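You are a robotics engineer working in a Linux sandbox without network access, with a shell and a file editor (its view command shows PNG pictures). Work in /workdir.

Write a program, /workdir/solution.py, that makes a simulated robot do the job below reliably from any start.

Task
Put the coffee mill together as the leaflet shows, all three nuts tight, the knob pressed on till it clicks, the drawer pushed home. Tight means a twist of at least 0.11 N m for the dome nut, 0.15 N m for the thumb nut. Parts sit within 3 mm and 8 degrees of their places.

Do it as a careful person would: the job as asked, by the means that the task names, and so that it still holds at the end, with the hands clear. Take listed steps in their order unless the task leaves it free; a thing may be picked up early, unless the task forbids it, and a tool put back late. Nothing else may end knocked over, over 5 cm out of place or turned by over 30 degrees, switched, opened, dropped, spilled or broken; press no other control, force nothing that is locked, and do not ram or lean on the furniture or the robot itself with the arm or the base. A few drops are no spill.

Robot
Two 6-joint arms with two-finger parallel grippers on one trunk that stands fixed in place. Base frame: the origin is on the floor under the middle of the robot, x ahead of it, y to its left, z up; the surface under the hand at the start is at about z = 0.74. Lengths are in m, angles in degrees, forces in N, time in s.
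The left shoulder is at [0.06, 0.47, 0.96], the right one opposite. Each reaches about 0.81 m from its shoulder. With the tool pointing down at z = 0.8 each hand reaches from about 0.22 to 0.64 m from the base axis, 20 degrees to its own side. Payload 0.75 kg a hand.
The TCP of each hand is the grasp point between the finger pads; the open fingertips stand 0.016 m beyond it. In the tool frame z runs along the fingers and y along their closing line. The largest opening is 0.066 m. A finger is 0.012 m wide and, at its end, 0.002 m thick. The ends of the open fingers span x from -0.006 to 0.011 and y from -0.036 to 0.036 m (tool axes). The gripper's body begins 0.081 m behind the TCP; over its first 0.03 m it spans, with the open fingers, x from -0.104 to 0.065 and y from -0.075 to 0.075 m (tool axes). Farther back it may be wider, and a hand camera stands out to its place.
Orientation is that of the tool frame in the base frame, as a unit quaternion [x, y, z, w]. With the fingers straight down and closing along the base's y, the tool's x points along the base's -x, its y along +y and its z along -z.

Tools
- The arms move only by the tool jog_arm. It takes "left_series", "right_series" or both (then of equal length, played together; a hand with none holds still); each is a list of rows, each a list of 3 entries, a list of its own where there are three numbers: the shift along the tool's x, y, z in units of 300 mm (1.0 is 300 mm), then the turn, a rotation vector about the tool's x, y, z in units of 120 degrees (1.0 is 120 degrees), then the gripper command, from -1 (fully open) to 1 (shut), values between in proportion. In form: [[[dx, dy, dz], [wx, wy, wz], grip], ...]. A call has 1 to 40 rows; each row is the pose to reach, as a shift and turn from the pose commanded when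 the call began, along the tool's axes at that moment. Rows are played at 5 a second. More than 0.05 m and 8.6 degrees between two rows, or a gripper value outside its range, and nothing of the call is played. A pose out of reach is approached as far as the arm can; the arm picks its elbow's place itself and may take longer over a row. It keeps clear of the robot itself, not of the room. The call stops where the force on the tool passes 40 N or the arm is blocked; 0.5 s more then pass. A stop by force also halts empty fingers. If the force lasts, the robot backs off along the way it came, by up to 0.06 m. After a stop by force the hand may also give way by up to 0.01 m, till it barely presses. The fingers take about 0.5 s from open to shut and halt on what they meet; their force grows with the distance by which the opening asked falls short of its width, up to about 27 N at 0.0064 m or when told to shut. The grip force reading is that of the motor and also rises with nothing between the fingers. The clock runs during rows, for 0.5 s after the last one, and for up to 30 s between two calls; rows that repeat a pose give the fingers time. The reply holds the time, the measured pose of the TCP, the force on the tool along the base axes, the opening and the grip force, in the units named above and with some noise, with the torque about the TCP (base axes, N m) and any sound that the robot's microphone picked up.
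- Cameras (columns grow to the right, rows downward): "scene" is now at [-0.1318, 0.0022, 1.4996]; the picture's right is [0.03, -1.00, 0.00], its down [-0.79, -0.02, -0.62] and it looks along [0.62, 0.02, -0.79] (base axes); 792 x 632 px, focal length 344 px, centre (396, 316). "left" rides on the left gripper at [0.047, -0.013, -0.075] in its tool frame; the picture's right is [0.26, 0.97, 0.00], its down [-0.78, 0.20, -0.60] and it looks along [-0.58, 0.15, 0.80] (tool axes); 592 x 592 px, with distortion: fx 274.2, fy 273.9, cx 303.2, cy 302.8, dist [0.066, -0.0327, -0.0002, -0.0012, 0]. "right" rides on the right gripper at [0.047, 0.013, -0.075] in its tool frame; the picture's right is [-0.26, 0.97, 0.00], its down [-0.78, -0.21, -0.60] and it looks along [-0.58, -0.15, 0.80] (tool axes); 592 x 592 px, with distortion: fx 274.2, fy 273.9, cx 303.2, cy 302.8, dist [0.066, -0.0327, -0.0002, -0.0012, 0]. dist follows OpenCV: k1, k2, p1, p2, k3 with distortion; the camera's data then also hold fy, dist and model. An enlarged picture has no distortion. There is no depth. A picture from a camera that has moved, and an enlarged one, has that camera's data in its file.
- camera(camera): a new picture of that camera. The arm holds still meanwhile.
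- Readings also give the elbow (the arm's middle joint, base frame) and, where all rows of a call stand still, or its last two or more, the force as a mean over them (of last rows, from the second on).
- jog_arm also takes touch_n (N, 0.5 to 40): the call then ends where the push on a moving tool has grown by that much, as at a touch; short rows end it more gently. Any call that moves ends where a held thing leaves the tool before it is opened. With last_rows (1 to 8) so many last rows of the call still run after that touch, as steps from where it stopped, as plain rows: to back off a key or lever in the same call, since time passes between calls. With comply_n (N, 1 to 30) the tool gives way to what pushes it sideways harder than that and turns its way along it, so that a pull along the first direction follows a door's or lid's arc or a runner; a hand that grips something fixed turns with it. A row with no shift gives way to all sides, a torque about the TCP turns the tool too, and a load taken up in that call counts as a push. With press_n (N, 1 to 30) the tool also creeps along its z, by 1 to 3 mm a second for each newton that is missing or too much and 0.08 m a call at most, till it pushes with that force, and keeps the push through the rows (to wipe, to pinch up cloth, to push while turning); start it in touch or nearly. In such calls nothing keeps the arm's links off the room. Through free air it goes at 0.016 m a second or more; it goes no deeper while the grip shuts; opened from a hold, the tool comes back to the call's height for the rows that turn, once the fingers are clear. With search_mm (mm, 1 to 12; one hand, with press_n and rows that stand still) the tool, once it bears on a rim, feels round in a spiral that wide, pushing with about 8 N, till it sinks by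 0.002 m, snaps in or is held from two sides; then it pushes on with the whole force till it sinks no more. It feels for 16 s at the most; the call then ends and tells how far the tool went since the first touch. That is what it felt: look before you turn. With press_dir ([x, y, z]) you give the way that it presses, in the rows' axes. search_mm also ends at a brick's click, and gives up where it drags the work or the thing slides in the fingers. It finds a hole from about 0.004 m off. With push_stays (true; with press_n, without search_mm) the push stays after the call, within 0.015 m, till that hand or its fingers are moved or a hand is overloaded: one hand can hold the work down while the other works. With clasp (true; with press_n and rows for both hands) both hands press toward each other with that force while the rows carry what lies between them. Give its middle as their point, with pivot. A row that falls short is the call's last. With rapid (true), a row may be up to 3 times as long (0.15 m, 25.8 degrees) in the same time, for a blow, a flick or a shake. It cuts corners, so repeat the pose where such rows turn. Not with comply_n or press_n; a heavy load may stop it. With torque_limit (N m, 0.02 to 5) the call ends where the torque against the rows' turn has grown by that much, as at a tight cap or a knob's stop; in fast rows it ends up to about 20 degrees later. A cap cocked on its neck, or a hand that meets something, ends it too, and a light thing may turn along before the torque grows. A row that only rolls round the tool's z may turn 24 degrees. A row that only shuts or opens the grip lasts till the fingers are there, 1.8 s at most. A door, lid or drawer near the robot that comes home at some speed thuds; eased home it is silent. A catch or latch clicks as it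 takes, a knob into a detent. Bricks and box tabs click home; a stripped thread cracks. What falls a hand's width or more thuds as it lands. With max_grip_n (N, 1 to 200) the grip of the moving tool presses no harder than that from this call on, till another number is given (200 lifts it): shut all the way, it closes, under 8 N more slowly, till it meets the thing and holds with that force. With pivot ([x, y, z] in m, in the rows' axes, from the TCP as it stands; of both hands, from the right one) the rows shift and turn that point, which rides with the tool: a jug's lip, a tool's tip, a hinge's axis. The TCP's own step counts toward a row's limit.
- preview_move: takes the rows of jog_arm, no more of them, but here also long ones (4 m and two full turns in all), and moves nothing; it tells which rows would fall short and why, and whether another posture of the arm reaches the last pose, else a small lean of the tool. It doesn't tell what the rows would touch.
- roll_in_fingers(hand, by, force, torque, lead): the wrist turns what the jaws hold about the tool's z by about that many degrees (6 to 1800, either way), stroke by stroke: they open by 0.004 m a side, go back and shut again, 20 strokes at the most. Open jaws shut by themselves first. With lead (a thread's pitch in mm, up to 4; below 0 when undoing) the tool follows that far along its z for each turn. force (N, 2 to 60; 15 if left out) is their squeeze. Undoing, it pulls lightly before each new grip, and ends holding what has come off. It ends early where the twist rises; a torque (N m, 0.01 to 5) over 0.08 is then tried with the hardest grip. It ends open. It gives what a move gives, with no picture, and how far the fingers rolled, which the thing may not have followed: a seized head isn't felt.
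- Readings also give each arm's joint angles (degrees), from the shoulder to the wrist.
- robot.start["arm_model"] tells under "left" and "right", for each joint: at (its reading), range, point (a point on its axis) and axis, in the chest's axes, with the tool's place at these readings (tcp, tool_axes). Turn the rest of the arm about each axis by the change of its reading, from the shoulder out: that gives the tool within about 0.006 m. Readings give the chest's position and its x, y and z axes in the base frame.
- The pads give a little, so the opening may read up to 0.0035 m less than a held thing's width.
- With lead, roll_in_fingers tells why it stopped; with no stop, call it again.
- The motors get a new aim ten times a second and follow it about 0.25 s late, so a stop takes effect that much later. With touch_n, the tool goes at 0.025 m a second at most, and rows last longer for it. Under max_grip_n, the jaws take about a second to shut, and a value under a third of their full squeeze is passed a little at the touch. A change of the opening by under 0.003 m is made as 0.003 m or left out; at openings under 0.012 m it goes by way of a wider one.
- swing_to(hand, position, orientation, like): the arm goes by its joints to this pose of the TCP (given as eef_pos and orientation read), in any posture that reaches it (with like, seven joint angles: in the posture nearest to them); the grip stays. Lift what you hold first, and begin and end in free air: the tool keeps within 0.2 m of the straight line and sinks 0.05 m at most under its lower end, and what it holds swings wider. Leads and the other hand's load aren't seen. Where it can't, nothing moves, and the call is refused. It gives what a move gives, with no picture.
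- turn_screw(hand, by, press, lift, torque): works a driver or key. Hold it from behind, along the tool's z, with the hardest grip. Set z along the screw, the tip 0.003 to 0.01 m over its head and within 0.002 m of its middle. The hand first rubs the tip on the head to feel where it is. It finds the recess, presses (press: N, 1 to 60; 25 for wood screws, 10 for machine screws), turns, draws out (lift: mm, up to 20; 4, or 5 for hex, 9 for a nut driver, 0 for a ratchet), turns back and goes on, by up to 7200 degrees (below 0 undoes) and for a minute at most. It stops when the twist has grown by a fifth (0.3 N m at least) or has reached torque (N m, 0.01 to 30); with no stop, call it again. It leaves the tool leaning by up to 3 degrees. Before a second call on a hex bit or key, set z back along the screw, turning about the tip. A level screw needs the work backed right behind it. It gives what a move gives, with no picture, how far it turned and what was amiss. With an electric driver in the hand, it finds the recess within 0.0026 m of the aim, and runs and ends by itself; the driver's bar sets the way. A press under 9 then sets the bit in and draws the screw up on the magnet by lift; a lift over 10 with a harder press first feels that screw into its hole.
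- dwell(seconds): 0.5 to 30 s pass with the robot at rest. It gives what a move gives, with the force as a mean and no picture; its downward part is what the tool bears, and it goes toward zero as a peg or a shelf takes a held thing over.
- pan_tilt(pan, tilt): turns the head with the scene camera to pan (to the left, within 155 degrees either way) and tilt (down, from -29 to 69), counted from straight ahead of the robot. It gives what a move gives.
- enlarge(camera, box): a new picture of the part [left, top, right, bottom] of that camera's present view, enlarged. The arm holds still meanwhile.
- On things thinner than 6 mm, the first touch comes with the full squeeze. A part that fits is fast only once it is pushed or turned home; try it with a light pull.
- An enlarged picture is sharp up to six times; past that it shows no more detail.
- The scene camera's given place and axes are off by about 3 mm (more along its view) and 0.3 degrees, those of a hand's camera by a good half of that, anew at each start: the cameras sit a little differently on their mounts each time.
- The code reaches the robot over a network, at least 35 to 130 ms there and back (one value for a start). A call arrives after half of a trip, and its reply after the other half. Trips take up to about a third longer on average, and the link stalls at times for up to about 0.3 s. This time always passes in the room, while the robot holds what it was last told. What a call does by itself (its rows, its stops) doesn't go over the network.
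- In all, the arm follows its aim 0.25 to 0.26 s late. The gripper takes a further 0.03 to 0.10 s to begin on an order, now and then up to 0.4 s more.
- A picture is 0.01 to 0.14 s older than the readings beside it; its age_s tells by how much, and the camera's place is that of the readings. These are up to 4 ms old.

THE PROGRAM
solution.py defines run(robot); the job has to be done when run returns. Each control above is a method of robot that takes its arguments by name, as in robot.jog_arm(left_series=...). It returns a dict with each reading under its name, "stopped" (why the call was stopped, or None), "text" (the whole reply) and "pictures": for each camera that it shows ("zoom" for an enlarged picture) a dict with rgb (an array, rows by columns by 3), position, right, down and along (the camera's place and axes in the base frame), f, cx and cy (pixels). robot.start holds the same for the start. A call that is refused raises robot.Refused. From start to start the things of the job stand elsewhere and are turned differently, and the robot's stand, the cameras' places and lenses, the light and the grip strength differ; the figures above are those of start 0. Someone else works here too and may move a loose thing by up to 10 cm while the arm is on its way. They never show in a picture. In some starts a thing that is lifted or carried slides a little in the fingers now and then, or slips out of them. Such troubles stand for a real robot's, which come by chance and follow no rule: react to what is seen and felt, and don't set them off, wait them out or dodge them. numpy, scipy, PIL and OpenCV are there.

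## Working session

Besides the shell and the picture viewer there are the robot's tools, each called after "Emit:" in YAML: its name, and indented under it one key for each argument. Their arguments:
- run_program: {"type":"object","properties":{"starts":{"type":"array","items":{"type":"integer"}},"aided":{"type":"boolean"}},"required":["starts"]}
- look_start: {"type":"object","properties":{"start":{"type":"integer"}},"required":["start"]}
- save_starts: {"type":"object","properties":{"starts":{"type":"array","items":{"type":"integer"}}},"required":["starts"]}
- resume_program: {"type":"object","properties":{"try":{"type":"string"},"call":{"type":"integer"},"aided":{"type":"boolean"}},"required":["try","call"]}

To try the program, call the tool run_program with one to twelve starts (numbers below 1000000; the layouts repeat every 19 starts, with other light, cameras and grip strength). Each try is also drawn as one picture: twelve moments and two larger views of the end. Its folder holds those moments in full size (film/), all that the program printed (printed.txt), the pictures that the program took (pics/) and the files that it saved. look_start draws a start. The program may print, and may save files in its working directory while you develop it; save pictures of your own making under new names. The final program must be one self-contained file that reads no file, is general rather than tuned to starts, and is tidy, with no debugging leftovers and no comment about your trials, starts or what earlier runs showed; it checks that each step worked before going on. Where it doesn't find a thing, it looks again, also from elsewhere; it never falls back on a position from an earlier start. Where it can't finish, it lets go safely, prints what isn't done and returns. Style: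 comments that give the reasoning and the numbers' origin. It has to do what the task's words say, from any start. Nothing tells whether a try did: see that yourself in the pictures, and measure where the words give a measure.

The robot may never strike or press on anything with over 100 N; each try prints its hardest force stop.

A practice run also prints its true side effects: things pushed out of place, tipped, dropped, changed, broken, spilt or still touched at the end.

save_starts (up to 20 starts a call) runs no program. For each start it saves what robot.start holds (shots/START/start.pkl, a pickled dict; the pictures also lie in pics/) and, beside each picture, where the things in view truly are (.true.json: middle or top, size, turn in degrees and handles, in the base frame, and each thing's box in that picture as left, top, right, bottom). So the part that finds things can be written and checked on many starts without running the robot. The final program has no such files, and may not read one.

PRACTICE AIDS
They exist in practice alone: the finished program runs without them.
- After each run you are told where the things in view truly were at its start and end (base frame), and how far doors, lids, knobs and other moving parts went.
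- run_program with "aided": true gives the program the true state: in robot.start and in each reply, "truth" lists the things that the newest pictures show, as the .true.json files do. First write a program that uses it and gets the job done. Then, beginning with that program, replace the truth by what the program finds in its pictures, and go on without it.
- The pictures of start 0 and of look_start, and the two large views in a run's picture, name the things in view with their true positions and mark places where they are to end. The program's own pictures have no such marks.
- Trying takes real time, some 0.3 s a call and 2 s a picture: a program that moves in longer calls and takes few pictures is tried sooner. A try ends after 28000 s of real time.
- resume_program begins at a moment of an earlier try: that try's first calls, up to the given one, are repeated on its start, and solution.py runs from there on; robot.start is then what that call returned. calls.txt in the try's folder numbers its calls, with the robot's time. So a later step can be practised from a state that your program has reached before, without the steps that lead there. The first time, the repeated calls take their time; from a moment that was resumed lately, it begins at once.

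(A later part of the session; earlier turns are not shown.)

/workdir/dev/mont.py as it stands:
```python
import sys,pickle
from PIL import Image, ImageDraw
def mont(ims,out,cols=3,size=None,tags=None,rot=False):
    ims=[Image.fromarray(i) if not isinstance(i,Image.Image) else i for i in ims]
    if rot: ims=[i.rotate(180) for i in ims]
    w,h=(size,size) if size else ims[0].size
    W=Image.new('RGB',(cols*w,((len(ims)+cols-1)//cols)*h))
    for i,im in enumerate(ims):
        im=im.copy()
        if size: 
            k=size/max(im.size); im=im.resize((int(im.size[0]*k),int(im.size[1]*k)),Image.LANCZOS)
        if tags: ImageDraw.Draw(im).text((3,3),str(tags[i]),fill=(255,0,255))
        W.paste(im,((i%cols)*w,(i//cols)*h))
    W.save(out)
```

Emit:
run_program:
  starts: [0,8,1]
  aided: true

```text
start 0: the program crashed; ended at 40 s after 16 calls; force stops 0; side effects: none; picture: runs/019_start0/film.png
truly, at the start (base frame, m): mill case middle [0.414, 0.022, 0.786], turned -87.0 degrees; cone burr middle [0.498, 0.165, 0.796], turned 35.0 degrees; ring burr middle [0.309, 0.328, 0.751], turned 58.0 degrees; bean hopper middle [0.627, -0.275, 0.759], turned -20.0 degrees; shaft bush middle [0.598, 0.236, 0.749], turned 125.0 degrees; burr spring middle [0.45, 0.328, 0.748], turned -17.0 degrees; thrust collar middle [0.415, -0.384, 0.744], turned -62.0 degrees; mill crank middle [0.352, -0.258, 0.752], turned -51.0 degrees; grounds drawer middle [0.344, 0.219, 0.76], turned -8.0 degrees; thumb nut middle [0.413, 0.407, 0.751], turned 20.0 degrees; dome nut middle [0.357, -0.137, 0.748], turned 158.0 degrees; crank knob middle [0.459, -0.146, 0.753], turned -41.0 degrees; parts block middle [0.5, 0.39, 0.752], turned -90.0 degrees
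truly, at the end (base frame, m): mill case middle [0.414, 0.022, 0.786], turned -87.0 degrees; cone burr middle [0.498, 0.165, 0.796], turned 35.0 degrees; ring burr middle [0.309, 0.328, 0.751], turned 58.0 degrees; bean hopper middle [0.627, -0.275, 0.759], turned -20.0 degrees; shaft bush middle [0.598, 0.236, 0.749], turned 125.0 degrees; burr spring middle [0.45, 0.328, 0.748], turned -17.0 degrees; thrust collar middle [0.415, -0.384, 0.744], turned -62.0 degrees; mill crank middle [0.352, -0.258, 0.752], turned -51.0 degrees; grounds drawer middle [0.344, 0.219, 0.76], turned -8.0 degrees; thumb nut middle [0.413, 0.407, 0.751], turned 20.0 degrees; thumb nut middle [0.526, -0.028, 0.751], turned 21.0 degrees; dome nut middle [0.357, -0.137, 0.748], turned 158.0 degrees; crank knob middle [0.459, -0.146, 0.753], turned -41.0 degrees; parts block middle [0.5, 0.39, 0.752], turned -90.0 degrees
['case', 'cone burr', 'ring burr', 'hopper', 'bush', 'spring', 'collar', 'crank', 'drawer', 'thumb nut', 'dome nut', 'knob', 'parts block']
 fit 1 call 5 t 10.0: case [ 7.5 -1.4 -3.6] [1.2 1.9 1.5] | case:0.87(400)
calib [ 0.2 -0.4 -0.1  0.2 -1.5 -1.6  0.   0.   0.   0.  -0.   0. ] [ 4.8 -1.7] [ 0.2 -0.1 -0.1  0.1  0.3  0. ]
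 fit 2 call 7 t 13.4: case [-0.6 -0.7 1.7] [-0.1 -0.7 0.3] | case:0.97(400)
calib [ 0.1 -0.3 -0.3  0.5 -1.4 -2.  -0.  -0.   0.  -0.   0.   0. ] [ 4.  -2.2] [-0.4 -0.5  0.6 -0.4 -1.   0.1]
 fit 3 call 9 t 19.7: case [ 0.3 -2.8 2.2] [-0.1 0. -0. ] | case:0.90(400)
calib [ 0.2 -0.2 -0.2  0.2 -1.6 -1.6  0.  -0.  -0.  -0.   0.  -0. ] [ 5.5 -3.4] [ 0.1 -1.   0.6  0.3 -0.2  0.2]
 fit 4 call 12 t 29.6: case [-5.2 3.2 -0.6] [-0.1 0.1 -0.1] | case:0.88(400)
calib [ 0.3 -0.2 -0.2  0.2 -1.6 -1.7 -0.4 -0.1 -0.  -0.1 -0.  -0.2] [ 4.4 -3.6] [-0.1  0.1 -0.  -0.3 -0.3 -0.2]
 fit 5 call 14 t 33.5: case [ 1.5 -1.2 -2. ] [-0.6 -0.3 -0.6] | case:0.92(400)
calib [ 0.3 -0.2 -0.2  0.2 -1.6 -1.5 -0.7 -0.1 -0.1  0.6  0.2 -1.1] [ 4.4 -3.8] [ 0.5 -0.1 -0.2 -0.1 -0.1 -0.1]
 fit 6 call 16 t 39.7: case [-1.5 1.7 -0.7] [-0.1 -0.3 0.3] | case:0.93(400)
calib [ 0.4 -0.2 -0.2  0.2 -1.6 -1.5 -0.7 -0.1 -0.2  0.7  0.4 -1.1] [ 3.9 -4.3] [-0.4  0.7 -0.4 -0.5 -0.7  0.4]
['case', 'cone burr', 'ring burr', 'hopper', 'bush', 'spring', 'collar', 'crank', 'drawer', 'thumb nut', 'dome nut', 'knob', 'parts block', 'leaflet', 'thumb nut']
=== calib at call 16 t 39.7 cpu 4
slide left [340.  90. 740.] 2.3637626422611226e-14 ['drawer']
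Traceback (most recent call last):
  File "solution.py", line 1431, in run
    job.place_case()
    ~~~~~~~~~~~~~~^^
  File "solution.py", line 1147, in place_case
    self.set_aside(thing, self.sweep(case.pose, plan.goal))
    ~~~~~~~~~~~~~~^^^^^^^^^^^^^^^^^^^^^^^^^^^^^^^^^^^^^^^^^
  File "solution.py", line 1201, in set_aside
    raise Trouble(f"there is no free spot for the {thing.kind.name}")
<run_path>.Trouble: there is no free spot for the drawer

start 8: the program crashed; ended at 56 s after 26 calls; force stops 0; side effects: cm case is still touched; picture: runs/019_start8/film.png
truly, at the start (base frame, m): mill case middle [0.427, 0.036, 0.786], turned -2.0 degrees; cone burr middle [0.426, 0.439, 0.796], turned -79.0 degrees; ring burr middle [0.329, 0.29, 0.751], turned -37.0 degrees; bean hopper middle [0.535, -0.197, 0.759], turned 170.0 degrees; shaft bush middle [0.555, 0.45, 0.749], turned -99.0 degrees; thrust collar middle [0.331, -0.296, 0.744], turned -112.0 degrees; mill crank middle [0.324, -0.089, 0.752], turned 25.0 degrees; grounds drawer middle [0.507, 0.215, 0.76], turned 117.0 degrees; thumb nut middle [0.368, 0.413, 0.751], turned -153.0 degrees; thumb nut middle [0.404, -0.184, 0.751], turned -144.0 degrees; dome nut middle [0.328, -0.415, 0.748], turned -48.0 degrees; crank knob middle [0.5, -0.427, 0.753], turned -70.0 degrees; parts block middle [0.5, 0.39, 0.752], turned -90.0 degrees
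truly, at the end (base frame, m): mill case middle [0.426, 0.038, 0.786], turned -2.0 degrees; cone burr middle [0.426, 0.439, 0.796], turned -79.0 degrees; ring burr middle [0.329, 0.29, 0.751], turned -37.0 degrees; bean hopper middle [0.535, -0.197, 0.759], turned 170.0 degrees; shaft bush middle [0.555, 0.45, 0.749], turned -99.0 degrees; thrust collar middle [0.331, -0.296, 0.744], turned -112.0 degrees; mill crank middle [0.324, -0.089, 0.752], turned 25.0 degrees; grounds drawer middle [0.507, 0.215, 0.76], turned 117.0 degrees; thumb nut middle [0.368, 0.413, 0.751], turned -153.0 degrees; thumb nut middle [0.404, -0.184, 0.751], turned -144.0 degrees; dome nut middle [0.328, -0.415, 0.748], turned -48.0 degrees; crank knob middle [0.5, -0.427, 0.753], turned -70.0 degrees; parts block middle [0.5, 0.39, 0.752], turned -90.0 degrees; coffee mill leaflet middle [0.771, 0.021, 0.873], turned -82.0 degrees
[0.4 1.2 0.2] [-0.4 -1.2 -0. ] | case:0.97(400)
calib [-0.2 -0.1 -0.1  0.4  0.3 -1.4  0.   0.   0.   0.   0.   0. ] [-1.5  0.4] [-0.1  0.1  0.2 -1.  -1.3 -0.6]
 fit 3 call 9 t 20.2: case [-0.9 -2.2 2.1] [-0.1 0.2 -0. ] | case:0.95(400)
calib [-0.1  0.  -0.1  0.2 -0.  -1.2  0.  -0.   0.  -0.  -0.  -0. ] [-0.1 -1. ] [-0.6 -0.7  0.8  0.1 -0.   0.3]
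 fit 4 call 12 t 30.2: case [ 3.7 -3.9 1.3] [-0.3 0.8 0.9] | case:0.91(400)
calib [-0.1  0.1 -0.2  0.2 -0.1 -1.   0.3  0.2  0.  -1.1 -0.9  1.5] [ 0.3 -1.4] [ 0.1 -0.2  0.1  0.4  0.3  0.3]
 fit 5 call 14 t 34.2: case [-0.7 3.  2.3] [0.2 0.1 0.7] | case:0.88(400)
calib [-0.3  0.1 -0.1  0.2 -0.  -1.2  0.5  0.3 -0.1 -1.7 -1.1  2.4] [ 1.2 -0.2] [ 0.   0.8  0.4 -0.8 -0.3  0.3]
 fit 6 call 16 t 40.5: case [-1. -1.6 -3.5] [-0.  0.4 0.3] | case:0.87(399)
calib [-0.1  0.1 -0.2  0.2 -0.  -1.2  0.8  0.2 -0.1 -2.1 -0.8  3. ] [ 0.2 -1.3] [-0.1 -0.5 -1.1  0.1  0.   0.4]
['case', 'cone burr', 'ring burr', 'hopper', 'bush', 'collar', 'crank', 'drawer', 'thumb nut', 'thumb nut', 'dome nut', 'knob', 'parts block', 'leaflet', 'spring']
=== calib at call 16 t 40.5 cpu 4
slide left [340.  60. 740.] 3.9739753081879316e-16 []
 fit 7 call 19 t 49.1: case [-0.5 -0.1 -0.2] [-0.3 0.2 -0. ] | case:0.99(374)
   creep [ -0.4  -0.6 -45. ] [-0.3 -0.1 -0. ] lead [-0.8 -0.3 -4.2] f [-13.4  15.3  -0.9]
   creep [ -2.1   1.5 -32.2] [-0.2  0.2 -0.1] lead [-2.8  1.3 -9.5] f [ 2.1 -1.3  5.2]
   creep [ -1.4   0.9 -17.2] [-0.1  0.3 -0. ] lead [-3.   1.3 -9. ] f [ 2.7 -2.4  5.1]
   creep [-0.4  0.8 -9.6] [-0.1  0.3 -0. ] lead [-2.5  1.6 -9.1] f [ 3.  -1.8  4.9]
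   creep [-0.2  0.8 -5.5] [-0.1  0.3 -0. ] lead [-2.5  1.9 -9.3] f [ 2.5 -1.8  5.5]
   creep [ 0.2  0.5 -2. ] [-0.2  0.2 -0. ] lead [-2.2  2.  -8.3] f [-2.4  1.4  3.9]
   creep [0.3 0.6 0.1] [-0.1  0.2 -0. ] lead [-1.9  2.3 -8. ] f [-0.6  2.8  3.9]
pick case left miss [ 0.4 -0.6  0.1] [-0.1 -0.2 -0. ]
gap 0.0497 0.0424
Traceback (most recent call last):
  File "solution.py", line 1431, in run
    job.place_case()
    ~~~~~~~~~~~~~~^^
  File "solution.py", line 1149, in place_case
    self.hands.pick(case, plan)
    ~~~~~~~~~~~~~~~^^^^^^^^^^^^
  File "solution.py", line 1030, in pick
    raise Trouble(f"the jaws missed the {thing.kind.name}")
<run_path>.Trouble: the jaws missed the case

start 1: the program crashed; ended at 57 s after 26 calls; force stops 0; side effects: cm case is still touched; picture: runs/019_start1/film.png
truly, at the start (base frame, m): mill case middle [0.374, 0.015, 0.786], turned 111.0 degrees; cone burr middle [0.433, 0.292, 0.796], turned -53.0 degrees; ring burr middle [0.575, 0.14, 0.751], turned 68.0 degrees; bean hopper middle [0.397, -0.265, 0.759], turned -110.0 degrees; shaft bush middle [0.503, 0.524, 0.749], turned -99.0 degrees; burr spring middle [0.321, 0.227, 0.748], turned 91.0 degrees; thrust collar middle [0.6, -0.22, 0.744], turned 178.0 degrees; mill crank middle [0.562, 0.029, 0.752], turned 112.0 degrees; grounds drawer middle [0.558, -0.081, 0.76], turned 72.0 degrees; thumb nut middle [0.504, 0.264, 0.751], turned -94.0 degrees; thumb nut middle [0.645, -0.183, 0.751], turned 68.0 degrees; dome nut middle [0.521, -0.275, 0.748], turned 28.0 degrees; crank knob middle [0.582, -0.418, 0.753], turned 148.0 degrees
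truly, at the end (base frame, m): mill case middle [0.373, 0.015, 0.786], turned 111.0 degrees; cone burr middle [0.433, 0.292, 0.796], turned -53.0 degrees; ring burr middle [0.575, 0.14, 0.751], turned 68.0 degrees; bean hopper middle [0.397, -0.265, 0.759], turned -110.0 degrees; burr spring middle [0.321, 0.227, 0.748], turned 91.0 degrees; thrust collar middle [0.6, -0.22, 0.744], turned 178.0 degrees; mill crank middle [0.562, 0.029, 0.752], turned 112.0 degrees; grounds drawer middle [0.558, -0.081, 0.76], turned 72.0 degrees; thumb nut middle [0.504, 0.264, 0.751], turned -94.0 degrees; thumb nut middle [0.645, -0.183, 0.751], turned 68.0 degrees; dome nut middle [0.521, -0.275, 0.748], turned 28.0 degrees; crank knob middle [0.582, -0.418, 0.753], turned 148.0 degrees; parts block middle [0.5, 0.39, 0.752], turned -90.0 degrees; coffee mill leaflet middle [0.758, 0.14, 0.873], turned -88.0 degrees
.1: case [-0.9 1.3 2.1] [-0.2 0.3 0.1] | case:0.99(400)
calib [ 0.1 -0.1  0.   0.1 -0.9  1.2 -0.   0.   0.  -0.   0.   0. ] [ 3. -2.] [-0.3  0.4  0.7 -0.7  0.1  0.2]
 fit 3 call 9 t 20.7: case [-0.1 0.3 -0.8] [ 0.3 0.5 -0.4] | case:0.93(400)
calib [-0.  -0.2  0.1  0.2 -1.   0.6 -0.  -0.   0.  -0.   0.   0. ] [ 3.3 -2. ] [ 0.   0.3 -0.2  0.3  0.7 -0.5]
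 fit 4 call 12 t 31.1: case [ 5.3 -1.1 -1.9] [-0.6 2.9 -3.1] | case:0.89(400)
calib [-0.2 -0.1  0.   0.2 -1.   0.6  0.4 -0.2 -0.1 -0.3 -1.7 -3.2] [ 4.8 -1.3] [ 0.2 -0.  -0.1 -0.   0.4 -0. ]
 fit 5 call 14 t 35.0: case [-0.7 0.4 1.1] [0.8 0.5 0.5] | case:0.95(400)
calib [-0.1 -0.1  0.   0.2 -1.   0.5  0.7 -0.2 -0.1 -1.1 -1.7 -2.2] [ 4.5 -1.5] [ 0.1 -0.2  0.3  0.8  0.3 -0.1]
 fit 6 call 16 t 41.4: case [ 1.9 -0.1 1.5] [ 0.1 -0.5 -0.3] | case:0.83(400)
calib [-0.3 -0.1  0.1  0.2 -1.   0.5  0.6 -0.1  0.  -0.9 -2.  -2.6] [ 5.7 -0.5] [ 1.1 -0.3  0.2  0.3 -1.  -0.3]
['case', 'cone burr', 'ring burr', 'hopper', 'bush', 'spring', 'collar', 'crank', 'drawer', 'thumb nut', 'thumb nut', 'dome nut', 'knob', 'parts block', 'leaflet']
=== calib at call 16 t 41.4 cpu 3
slide left [360.  60. 740.] 29.999999999999996 []
 fit 7 call 19 t 50.2: case [0.4 0.3 0.9] [-0.3 -0. -0. ] | case:1.00(386)
   creep [ -1.4  -1.2 -45.4] [-0.3  0.1 -0.2] lead [-2.2 -1.3 -6.1] f [-7.7 12.8  0.3]
   creep [ -1.2   2.8 -30.5] [ 0.1  0.3 -0.1] lead [-3.1  1.5 -9.2] f [ 1.8 -3.5  4.5]
   creep [  0.6   0.6 -16.6] [-0.1  0.3 -0.1] lead [-2.4  1.8 -9. ] f [ 1.9 -3.1  4.5]
   creep [ 0.6  0.7 -9.1] [-0.1  0.3 -0.1] lead [-2.1  2.2 -8.9] f [ 1.6 -2.7  4.8]
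   creep [ 0.7  0.3 -4.6] [-0.1  0.3 -0.1] lead [-1.7  2.1 -8.5] f [ 2.3 -3.9  4.5]
   creep [ 0.7  0.3 -3.2] [-0.1  0.1 -0.1] lead [-1.4  2.2 -9.2] f [ 1.  -2.1  4. ]
   creep [ 1.   0.8 -0.3] [0.  0.1 0.3] lead [-0.7  2.9 -8.1] f [ 1.7 -5.3  5. ]
pick case left miss [-0.4 -1.2 -0.3] [-0.1 -0.   0.3]
gap 0.0497 0.0424
Traceback (most recent call last):
  File "solution.py", line 1431, in run
    job.place_case()
    ~~~~~~~~~~~~~~^^
  File "solution.py", line 1149, in place_case
    self.hands.pick(case, plan)
    ~~~~~~~~~~~~~~~^^^^^^^^^^^^
  File "solution.py", line 1030, in pick
    raise Trouble(f"the jaws missed the {thing.kind.name}")
<run_path>.Trouble: the jaws missed the case
```

```bash
cd /workdir; for d in runs/019*; do echo $d; sed -n '/=== calib/,$p' $d/printed.txt | grep -v creep | cut -c1-260; done
```

```text
runs/019_start0
=== calib at call 16 t 39.7 cpu 4
slide left [340.  90. 740.] 2.3637626422611226e-14 ['drawer']
Traceback (most recent call last):
  File "solution.py", line 1431, in run
    job.place_case()
    ~~~~~~~~~~~~~~^^
  File "solution.py", line 1147, in place_case
    self.set_aside(thing, self.sweep(case.pose, plan.goal))
    ~~~~~~~~~~~~~~^^^^^^^^^^^^^^^^^^^^^^^^^^^^^^^^^^^^^^^^^
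  File "solution.py", line 1201, in set_aside
    raise Trouble(f"there is no free spot for the {thing.kind.name}")
<run_path>.Trouble: there is no free spot for the drawer
runs/019_start1
=== calib at call 16 t 41.4 cpu 3
slide left [360.  60. 740.] 29.999999999999996 []
 fit 7 call 19 t 50.2: case [0.4 0.3 0.9] [-0.3 -0. -0. ] | case:1.00(386)
pick case left miss [-0.4 -1.2 -0.3] [-0.1 -0.   0.3]
gap 0.0497 0.0424
Traceback (most recent call last):
  File "solution.py", line 1431, in run
    job.place_case()
    ~~~~~~~~~~~~~~^^
  File "solution.py", line 1149, in place_case
    self.hands.pick(case, plan)
    ~~~~~~~~~~~~~~~^^^^^^^^^^^^
  File "solution.py", line 1030, in pick
    raise Trouble(f"the jaws missed the {thing.kind.name}")
<run_path>.Trouble: the jaws missed the case
runs/019_start8
=== calib at call 16 t 40.5 cpu 4
slide left [340.  60. 740.] 3.9739753081879316e-16 []
 fit 7 call 19 t 49.1: case [-0.5 -0.1 -0.2] [-0.3 0.2 -0. ] | case:0.99(374)
pick case left miss [ 0.4 -0.6  0.1] [-0.1 -0.2 -0. ]
gap 0.0497 0.0424
Traceback (most recent call last):
  File "solution.py", line 1431, in run
    job.place_case()
    ~~~~~~~~~~~~~~^^
  File "solution.py", line 1149, in place_case
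    self.hands.pick(case, plan)
    ~~~~~~~~~~~~~~~^^^^^^^^^^^^
  File "solution.py", line 1030, in pick
    raise Trouble(f"the jaws missed the {thing.kind.name}")
<run_path>.Trouble: the jaws missed the case
```

```bash
cd /workdir; ls runs/019_start8 runs/019_start8/film; python - <<'EOF'
import sys;sys.path.insert(0,'dev')
from mont import mont
from PIL import Image
import glob
a=Image.open(glob.glob('runs/019_start8/ov007*')[0]); b=Image.open(glob.glob('runs/019_start1/ov007*')[0]); c=Image.open(glob.glob('runs/018_start0/ov008*')[0])
mont([a,b,c],'dev/m0.png',3,640)
EOF
```

```text
runs/019_start8:
calls.txt
film
film.png
fit001.pkl
fit002.pkl
fit003.pkl
fit004.pkl
fit005.pkl
fit006.pkl
fit007.pkl
ov001_case.jpg
ov002_case.jpg
ov003_case.jpg
ov004_case.jpg
ov005_case.jpg
ov006_case.jpg
ov007_case.jpg
pics
printed.txt
solution.py
state_calib.pkl

runs/019_start8/film:
00_0s.png
01_6s.png
02_6s.png
03_14s.png
04_20s.png
05_27s.png
06_27s.png
07_34s.png
08_41s.png
09_46s.png
10_51s.png
11_56s.png
```

View /workdir/dev/m0.png

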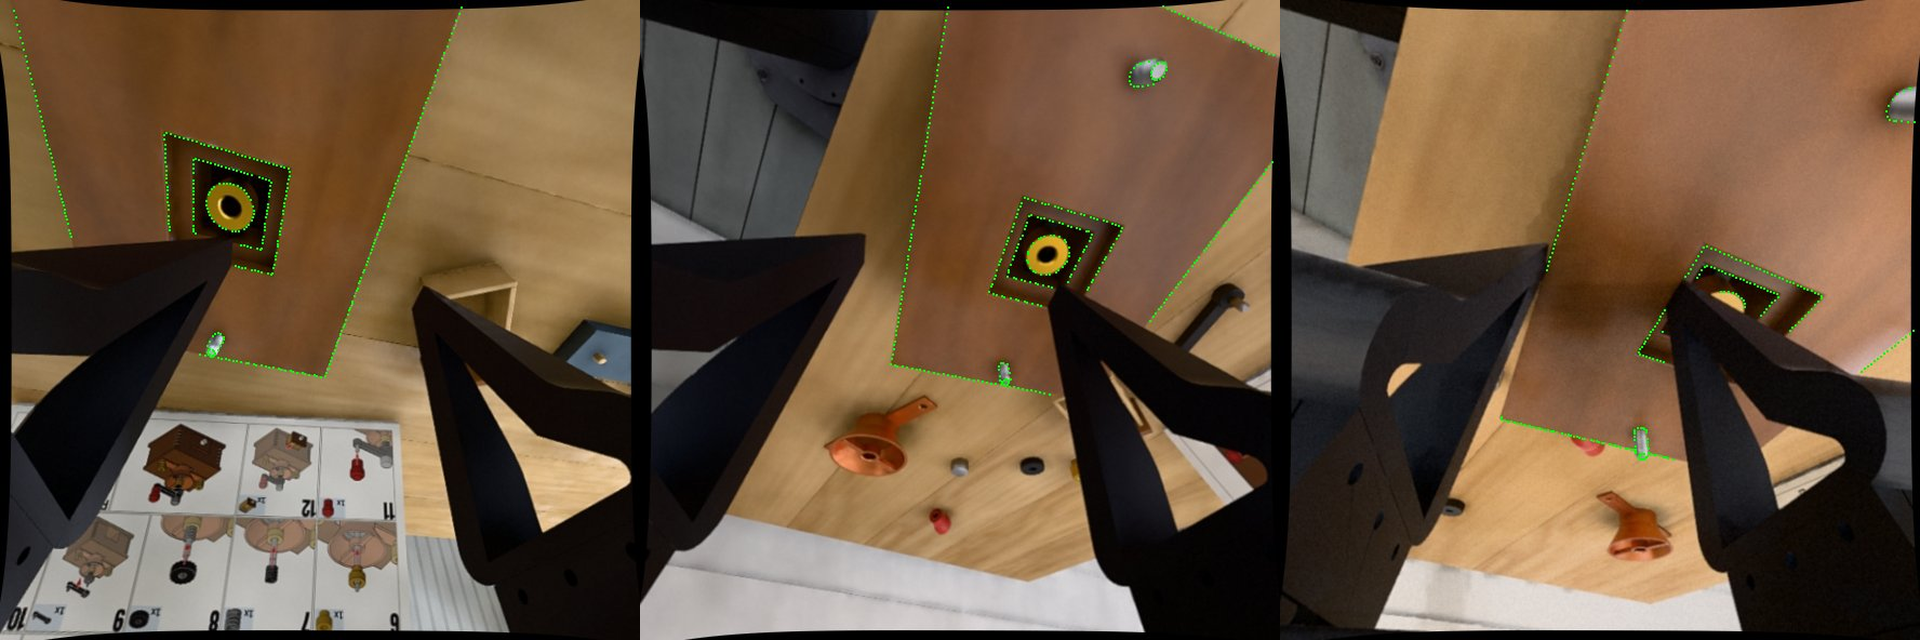

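View /workdir/runs/019_start8/film.png

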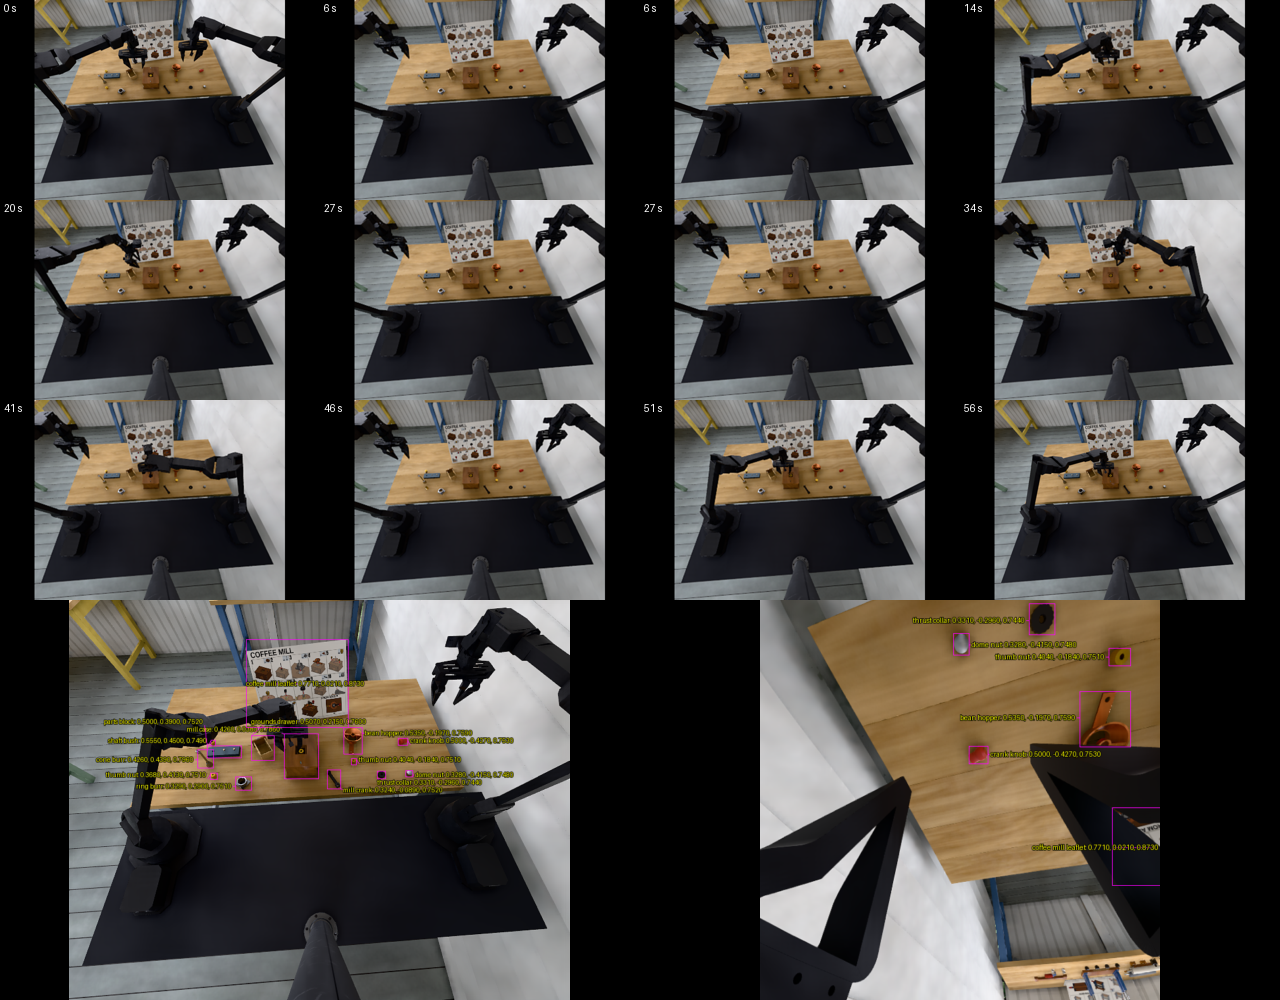

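```bash
cd /workdir; ls; wc -l src/*.py dev/*.py
```

```text
__pycache__
dev
pics
runs
shots
solution.py
src
start0
   106 src/a_geom.py
   119 src/b_shape.py
   168 src/c_vision.py
   130 src/d_parts.py
   208 src/e_arm.py
   206 src/f_bench.py
   107 src/h_hands.py
   266 src/i_job.py
    85 dev/base.py
     2 dev/blob.py
    30 dev/e1.py
    38 dev/e2.py
    39 dev/e3.py
    40 dev/e4.py
    44 dev/e5.py
    13 dev/e6.py
    16 dev/e7.py
    16 dev/e8.py
    16 dev/e9.py
    46 dev/f1.py
    13 dev/f2.py
    23 dev/f3.py
    12 dev/f4.py
    36 dev/f5.py
    27 dev/f6.py
    26 dev/f7.py
    37 dev/f8.py
    15 dev/f9.py
    21 dev/g1.py
    30 dev/g2.py
    18 dev/h1.py
    68 dev/h2.py
   110 dev/hooks.py
    13 dev/i1.py
    14 dev/mont.py
    25 dev/p1.py
     4 dev/resume.py
     9 dev/t.py
    40 dev/viz.py
    15 dev/x1.py
    17 dev/x2.py
  2268 total
```

```bash
cd /workdir; cat src/a_geom.py src/b_shape.py
```

```text
from collections import namedtuple
from itertools import combinations, product

import cv2
import numpy as np
from scipy.optimize import least_squares
from scipy.spatial import ConvexHull
from scipy.spatial.transform import Rotation

MM = 0.001
DEG = np.pi / 180
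UP = np.array([0.0, 0.0, 1.0])
TABLE = 0.74  # the height of the work surface, as the task gives it


class Trouble(Exception):
    """A step went wrong in a way that another look and another try may mend."""


# ---------------------------------------------------------------- geometry

def rot(vector):
    """Rotation matrix of a rotation vector."""
    return cv2.Rodrigues(np.asarray(vector, float))[0]


def rotvec(matrix):
    return Rotation.from_matrix(matrix[:3, :3]).as_rotvec()


def about(axis, angles):
    """Rotation matrices about the axis with that number, for any array of angles."""
    i, j = (axis + 1) % 3, (axis + 2) % 3
    out = np.zeros(np.shape(angles) + (3, 3))
    out[..., axis, axis] = 1
    out[..., i, i] = out[..., j, j] = np.cos(angles)
    out[..., j, i] = np.sin(angles)
    out[..., i, j] = -out[..., j, i]
    return out


def pose(rotation=None, position=(0, 0, 0)):
    out = np.eye(4)
    if rotation is not None:
        out[:3, :3] = rotation[:3, :3]
    out[:3, 3] = position
    return out


def shift(x=0.0, y=0.0, z=0.0):
    return pose(None, (x, y, z))


def spin(x=0.0, y=0.0, z=0.0):
    return pose(rot((x, y, z)))


def standing(x, y, z, yaw=0.0):
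    return pose(rot((0, 0, yaw)), (x, y, z))


def inv(p):
    return pose(p[:3, :3].T, -p[:3, :3].T @ p[:3, 3])


def carry(p, points):
    return np.asarray(points) @ p[:3, :3].T + p[:3, 3]


def nudged(p, six, pivot=None):
    """The pose shifted, and turned about the pivot or its own origin, along the outer axes."""
    turn = rot(six[3:6])
    pivot = p[:3, 3] if pivot is None else pivot
    return pose(turn @ p[:3, :3], turn @ (p[:3, 3] - pivot) + pivot + six[:3])


def offset(a, b):
    """The six numbers that nudge pose a into pose b."""
    return np.r_[b[:3, 3] - a[:3, 3], rotvec(b[:3, :3] @ a[:3, :3].T)]


def between(a, b, count):
    """Evenly spaced poses after a, up to b."""
    step = offset(a, b) / count
    return [nudged(a, step * (k + 1)) for k in range(count)]


def norm(v):
    return float(np.linalg.norm(v))


def unit(v):
    return np.asarray(v, float) / max(norm(v), 1e-12)


def wrap(angle, period=2 * np.pi):
    return (angle + period / 2) % period - period / 2


def yaw_of(p):
    return float(np.arctan2(p[1, 0] - p[0, 1], p[0, 0] + p[1, 1]))


def lean_of(p):
    """Angle between a pose's z axis and the outer one."""
    return np.arccos(np.clip(p[..., 2, 2], -1, 1))


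# ---------------------------------------------------------------- shapes

class Shape:
    """Model of a thing: the edges that a camera sees, and convex solids that tell what it hides
    and what it would bump into. The builders take millimetres; everything is kept in metres."""

    def __init__(self, step=0.5):
        self.step = step
        self.points, self.tangents = np.zeros((0, 3)), np.zeros((0, 3))
        self.frusta, self.solids = [], []
        self.corners, self.skin = np.zeros((0, 3)), np.zeros((0, 3))

    def _add(self, points, tangents):
        self.points = np.vstack([self.points, points * MM])
        self.tangents = np.vstack([self.tangents, tangents])
        return self

    def line(self, a, b):
        a, b = np.array(a, float), np.array(b, float)
        n = max(2, int(norm(b - a) / self.step))
        t = (np.arange(n)[:, None] + 0.5) / n
        return self._add(a + t * (b - a), np.tile(unit(b - a), (n, 1)))

    def loop(self, *corners):
        for a, b in zip(corners, corners[1:] + corners[:1]):
            self.line(a, b)
        return self

    def rectangle(self, x0, x1, y0, y1, z):
        return self.loop((x0, y0, z), (x1, y0, z), (x1, y1, z), (x0, y1, z))

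    def circle(self, radius, z, at=(0, 0)):
        a = np.linspace(0, 2 * np.pi, max(16, int(2 * np.pi * radius / self.step)), endpoint=False)
        ring = np.c_[at[0] + radius * np.cos(a), at[1] + radius * np.sin(a), np.full_like(a, z)]
        return self._add(ring, np.c_[-np.sin(a), np.cos(a), 0 * a])

    def solid(self, corners):
        corners = np.array(corners, float) * MM
        hull = ConvexHull(corners)
        self.solids.append(np.unique(hull.equations.round(6), axis=0))
        self.corners = np.vstack([self.corners, corners])
        self.low, self.high = self.corners.min(0), self.corners.max(0)
        self.middle = (self.low + self.high) / 2
        self.radius = np.linalg.norm(self.corners - self.middle, axis=1).max()
        # Points 6 mm apart on all edges are dense enough not to miss the 8 mm shaft.
        edges = {pair for face in hull.simplices for pair in combinations(sorted(face), 2)}
        skin = np.vstack([self.skin, *(np.linspace(corners[a], corners[b], int(norm(corners[a] - corners[b]) / 0.006) + 2)
                                       for a, b in edges)])
        self.skin = skin[np.unique((skin / 0.003).round(), axis=0, return_index=True)[1]]
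        return self

    def block(self, x0, x1, y0, y1, z0, z1):
        return self.solid(list(product((x0, x1), (y0, y1), (z0, z1))))

    def box(self, x0, x1, y0, y1, z0, z1):
        self.rectangle(x0, x1, y0, y1, z0).rectangle(x0, x1, y0, y1, z1)
        for x, y in product((x0, x1), (y0, y1)):
            self.line((x, y, z0), (x, y, z1))
        return self.block(x0, x1, y0, y1, z0, z1)

    def drum(self, r0, z0, r1, z1, at=(0, 0), rims=(True, True), wall=None):
        """A cylinder or a cut cone about a line along z; hollow if it has a wall."""
        for radius, z, drawn in ((r0, z0, rims[0]), (r1, z1, rims[1])):
            if drawn:
                self.circle(radius, z, at)
        self.frusta.append(np.array([r0, z0, r1, z1, *at]) * MM)
        angles = np.linspace(0, 2 * np.pi, 17)
        for sector in zip(angles, angles[1:]) if wall else [angles[1:]]:
            self.solid([(at[0] + (r - inset) * np.cos(a), at[1] + (r - inset) * np.sin(a), z)
                        for r, z in ((r0, z0), (r1, z1)) for a in sector for inset in {0, wall or 0}])
        return self

    def outline(self, eye):
        """Points and tangents of the edges, with the flanks of round parts as seen from eye."""
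        points, tangents = [self.points], [self.tangents]
        for r0, z0, r1, z1, x, y in self.frusta:
            dx, dy = eye[0] - x, eye[1] - y
            cosine = (r0 + (r1 - r0) * (eye[2] - z0) / (z1 - z0)) / max(np.hypot(dx, dy), 1e-9)
            if abs(cosine) < 1:
                n = max(2, int((z1 - z0) / (self.step * MM)))
                t = (np.arange(n)[:, None] + 0.5) / n
                for a in np.arctan2(dy, dx) + np.array([-1, 1]) * np.arccos(cosine):
                    low = np.array([x + r0 * np.cos(a), y + r0 * np.sin(a), z0])
                    high = np.array([x + r1 * np.cos(a), y + r1 * np.sin(a), z1])
                    points.append(low + t * (high - low))
                    tangents.append(np.tile(unit(high - low), (n, 1)))
        return np.vstack(points), np.vstack(tangents)

    def hides(self, eye, points, margin=-0.15 * MM):
        """Which points lie behind one of the solids, grown by margin, as seen from eye."""
        rays = points - eye
        nearest = np.clip(rays @ (self.middle - eye) / (rays ** 2).sum(1), 0, 1)[:, None] * rays + eye
        unsure = np.flatnonzero(np.linalg.norm(nearest - self.middle, axis=1) < self.radius + abs(margin))
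        hidden = np.zeros(len(points), bool)
        for planes in self.solids if len(unsure) else []:
            rate = rays[unsure] @ planes[:, :3].T
            t = (margin - planes[:, :3] @ eye - planes[:, 3]) / np.where(np.abs(rate) < 1e-12, 1e-12, rate)
            enter, leave = np.where(rate < 0, t, 0).max(1), np.where(rate > -1e-12, t, 1).min(1)
            hidden[unsure] |= enter < np.minimum(leave, 1)
        return hidden

    def distance(self, points, enough):
        """How far the nearest of the points is from the solids, up to enough; below 0 inside."""
        points = points[((points > self.low - max(enough, 0)) & (points < self.high + max(enough, 0))).all(1)]
        if not len(points):
            return enough
        return min(enough, *((points @ planes[:, :3].T + planes[:, 3]).max(1).min() for planes in self.solids))


def gap_between(pieces, others, enough):
    """The least distance between two lists of (shape, pose), up to enough."""
    least = enough
    for (a, at), (b, bt) in product(pieces, others):
        if norm(carry(at, a.middle) - carry(bt, b.middle)) < a.radius + b.radius + least:
            least = b.distance(carry(inv(bt) @ at, a.skin), least)
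            least = a.distance(carry(inv(at) @ bt, b.skin), least)
    return least
```

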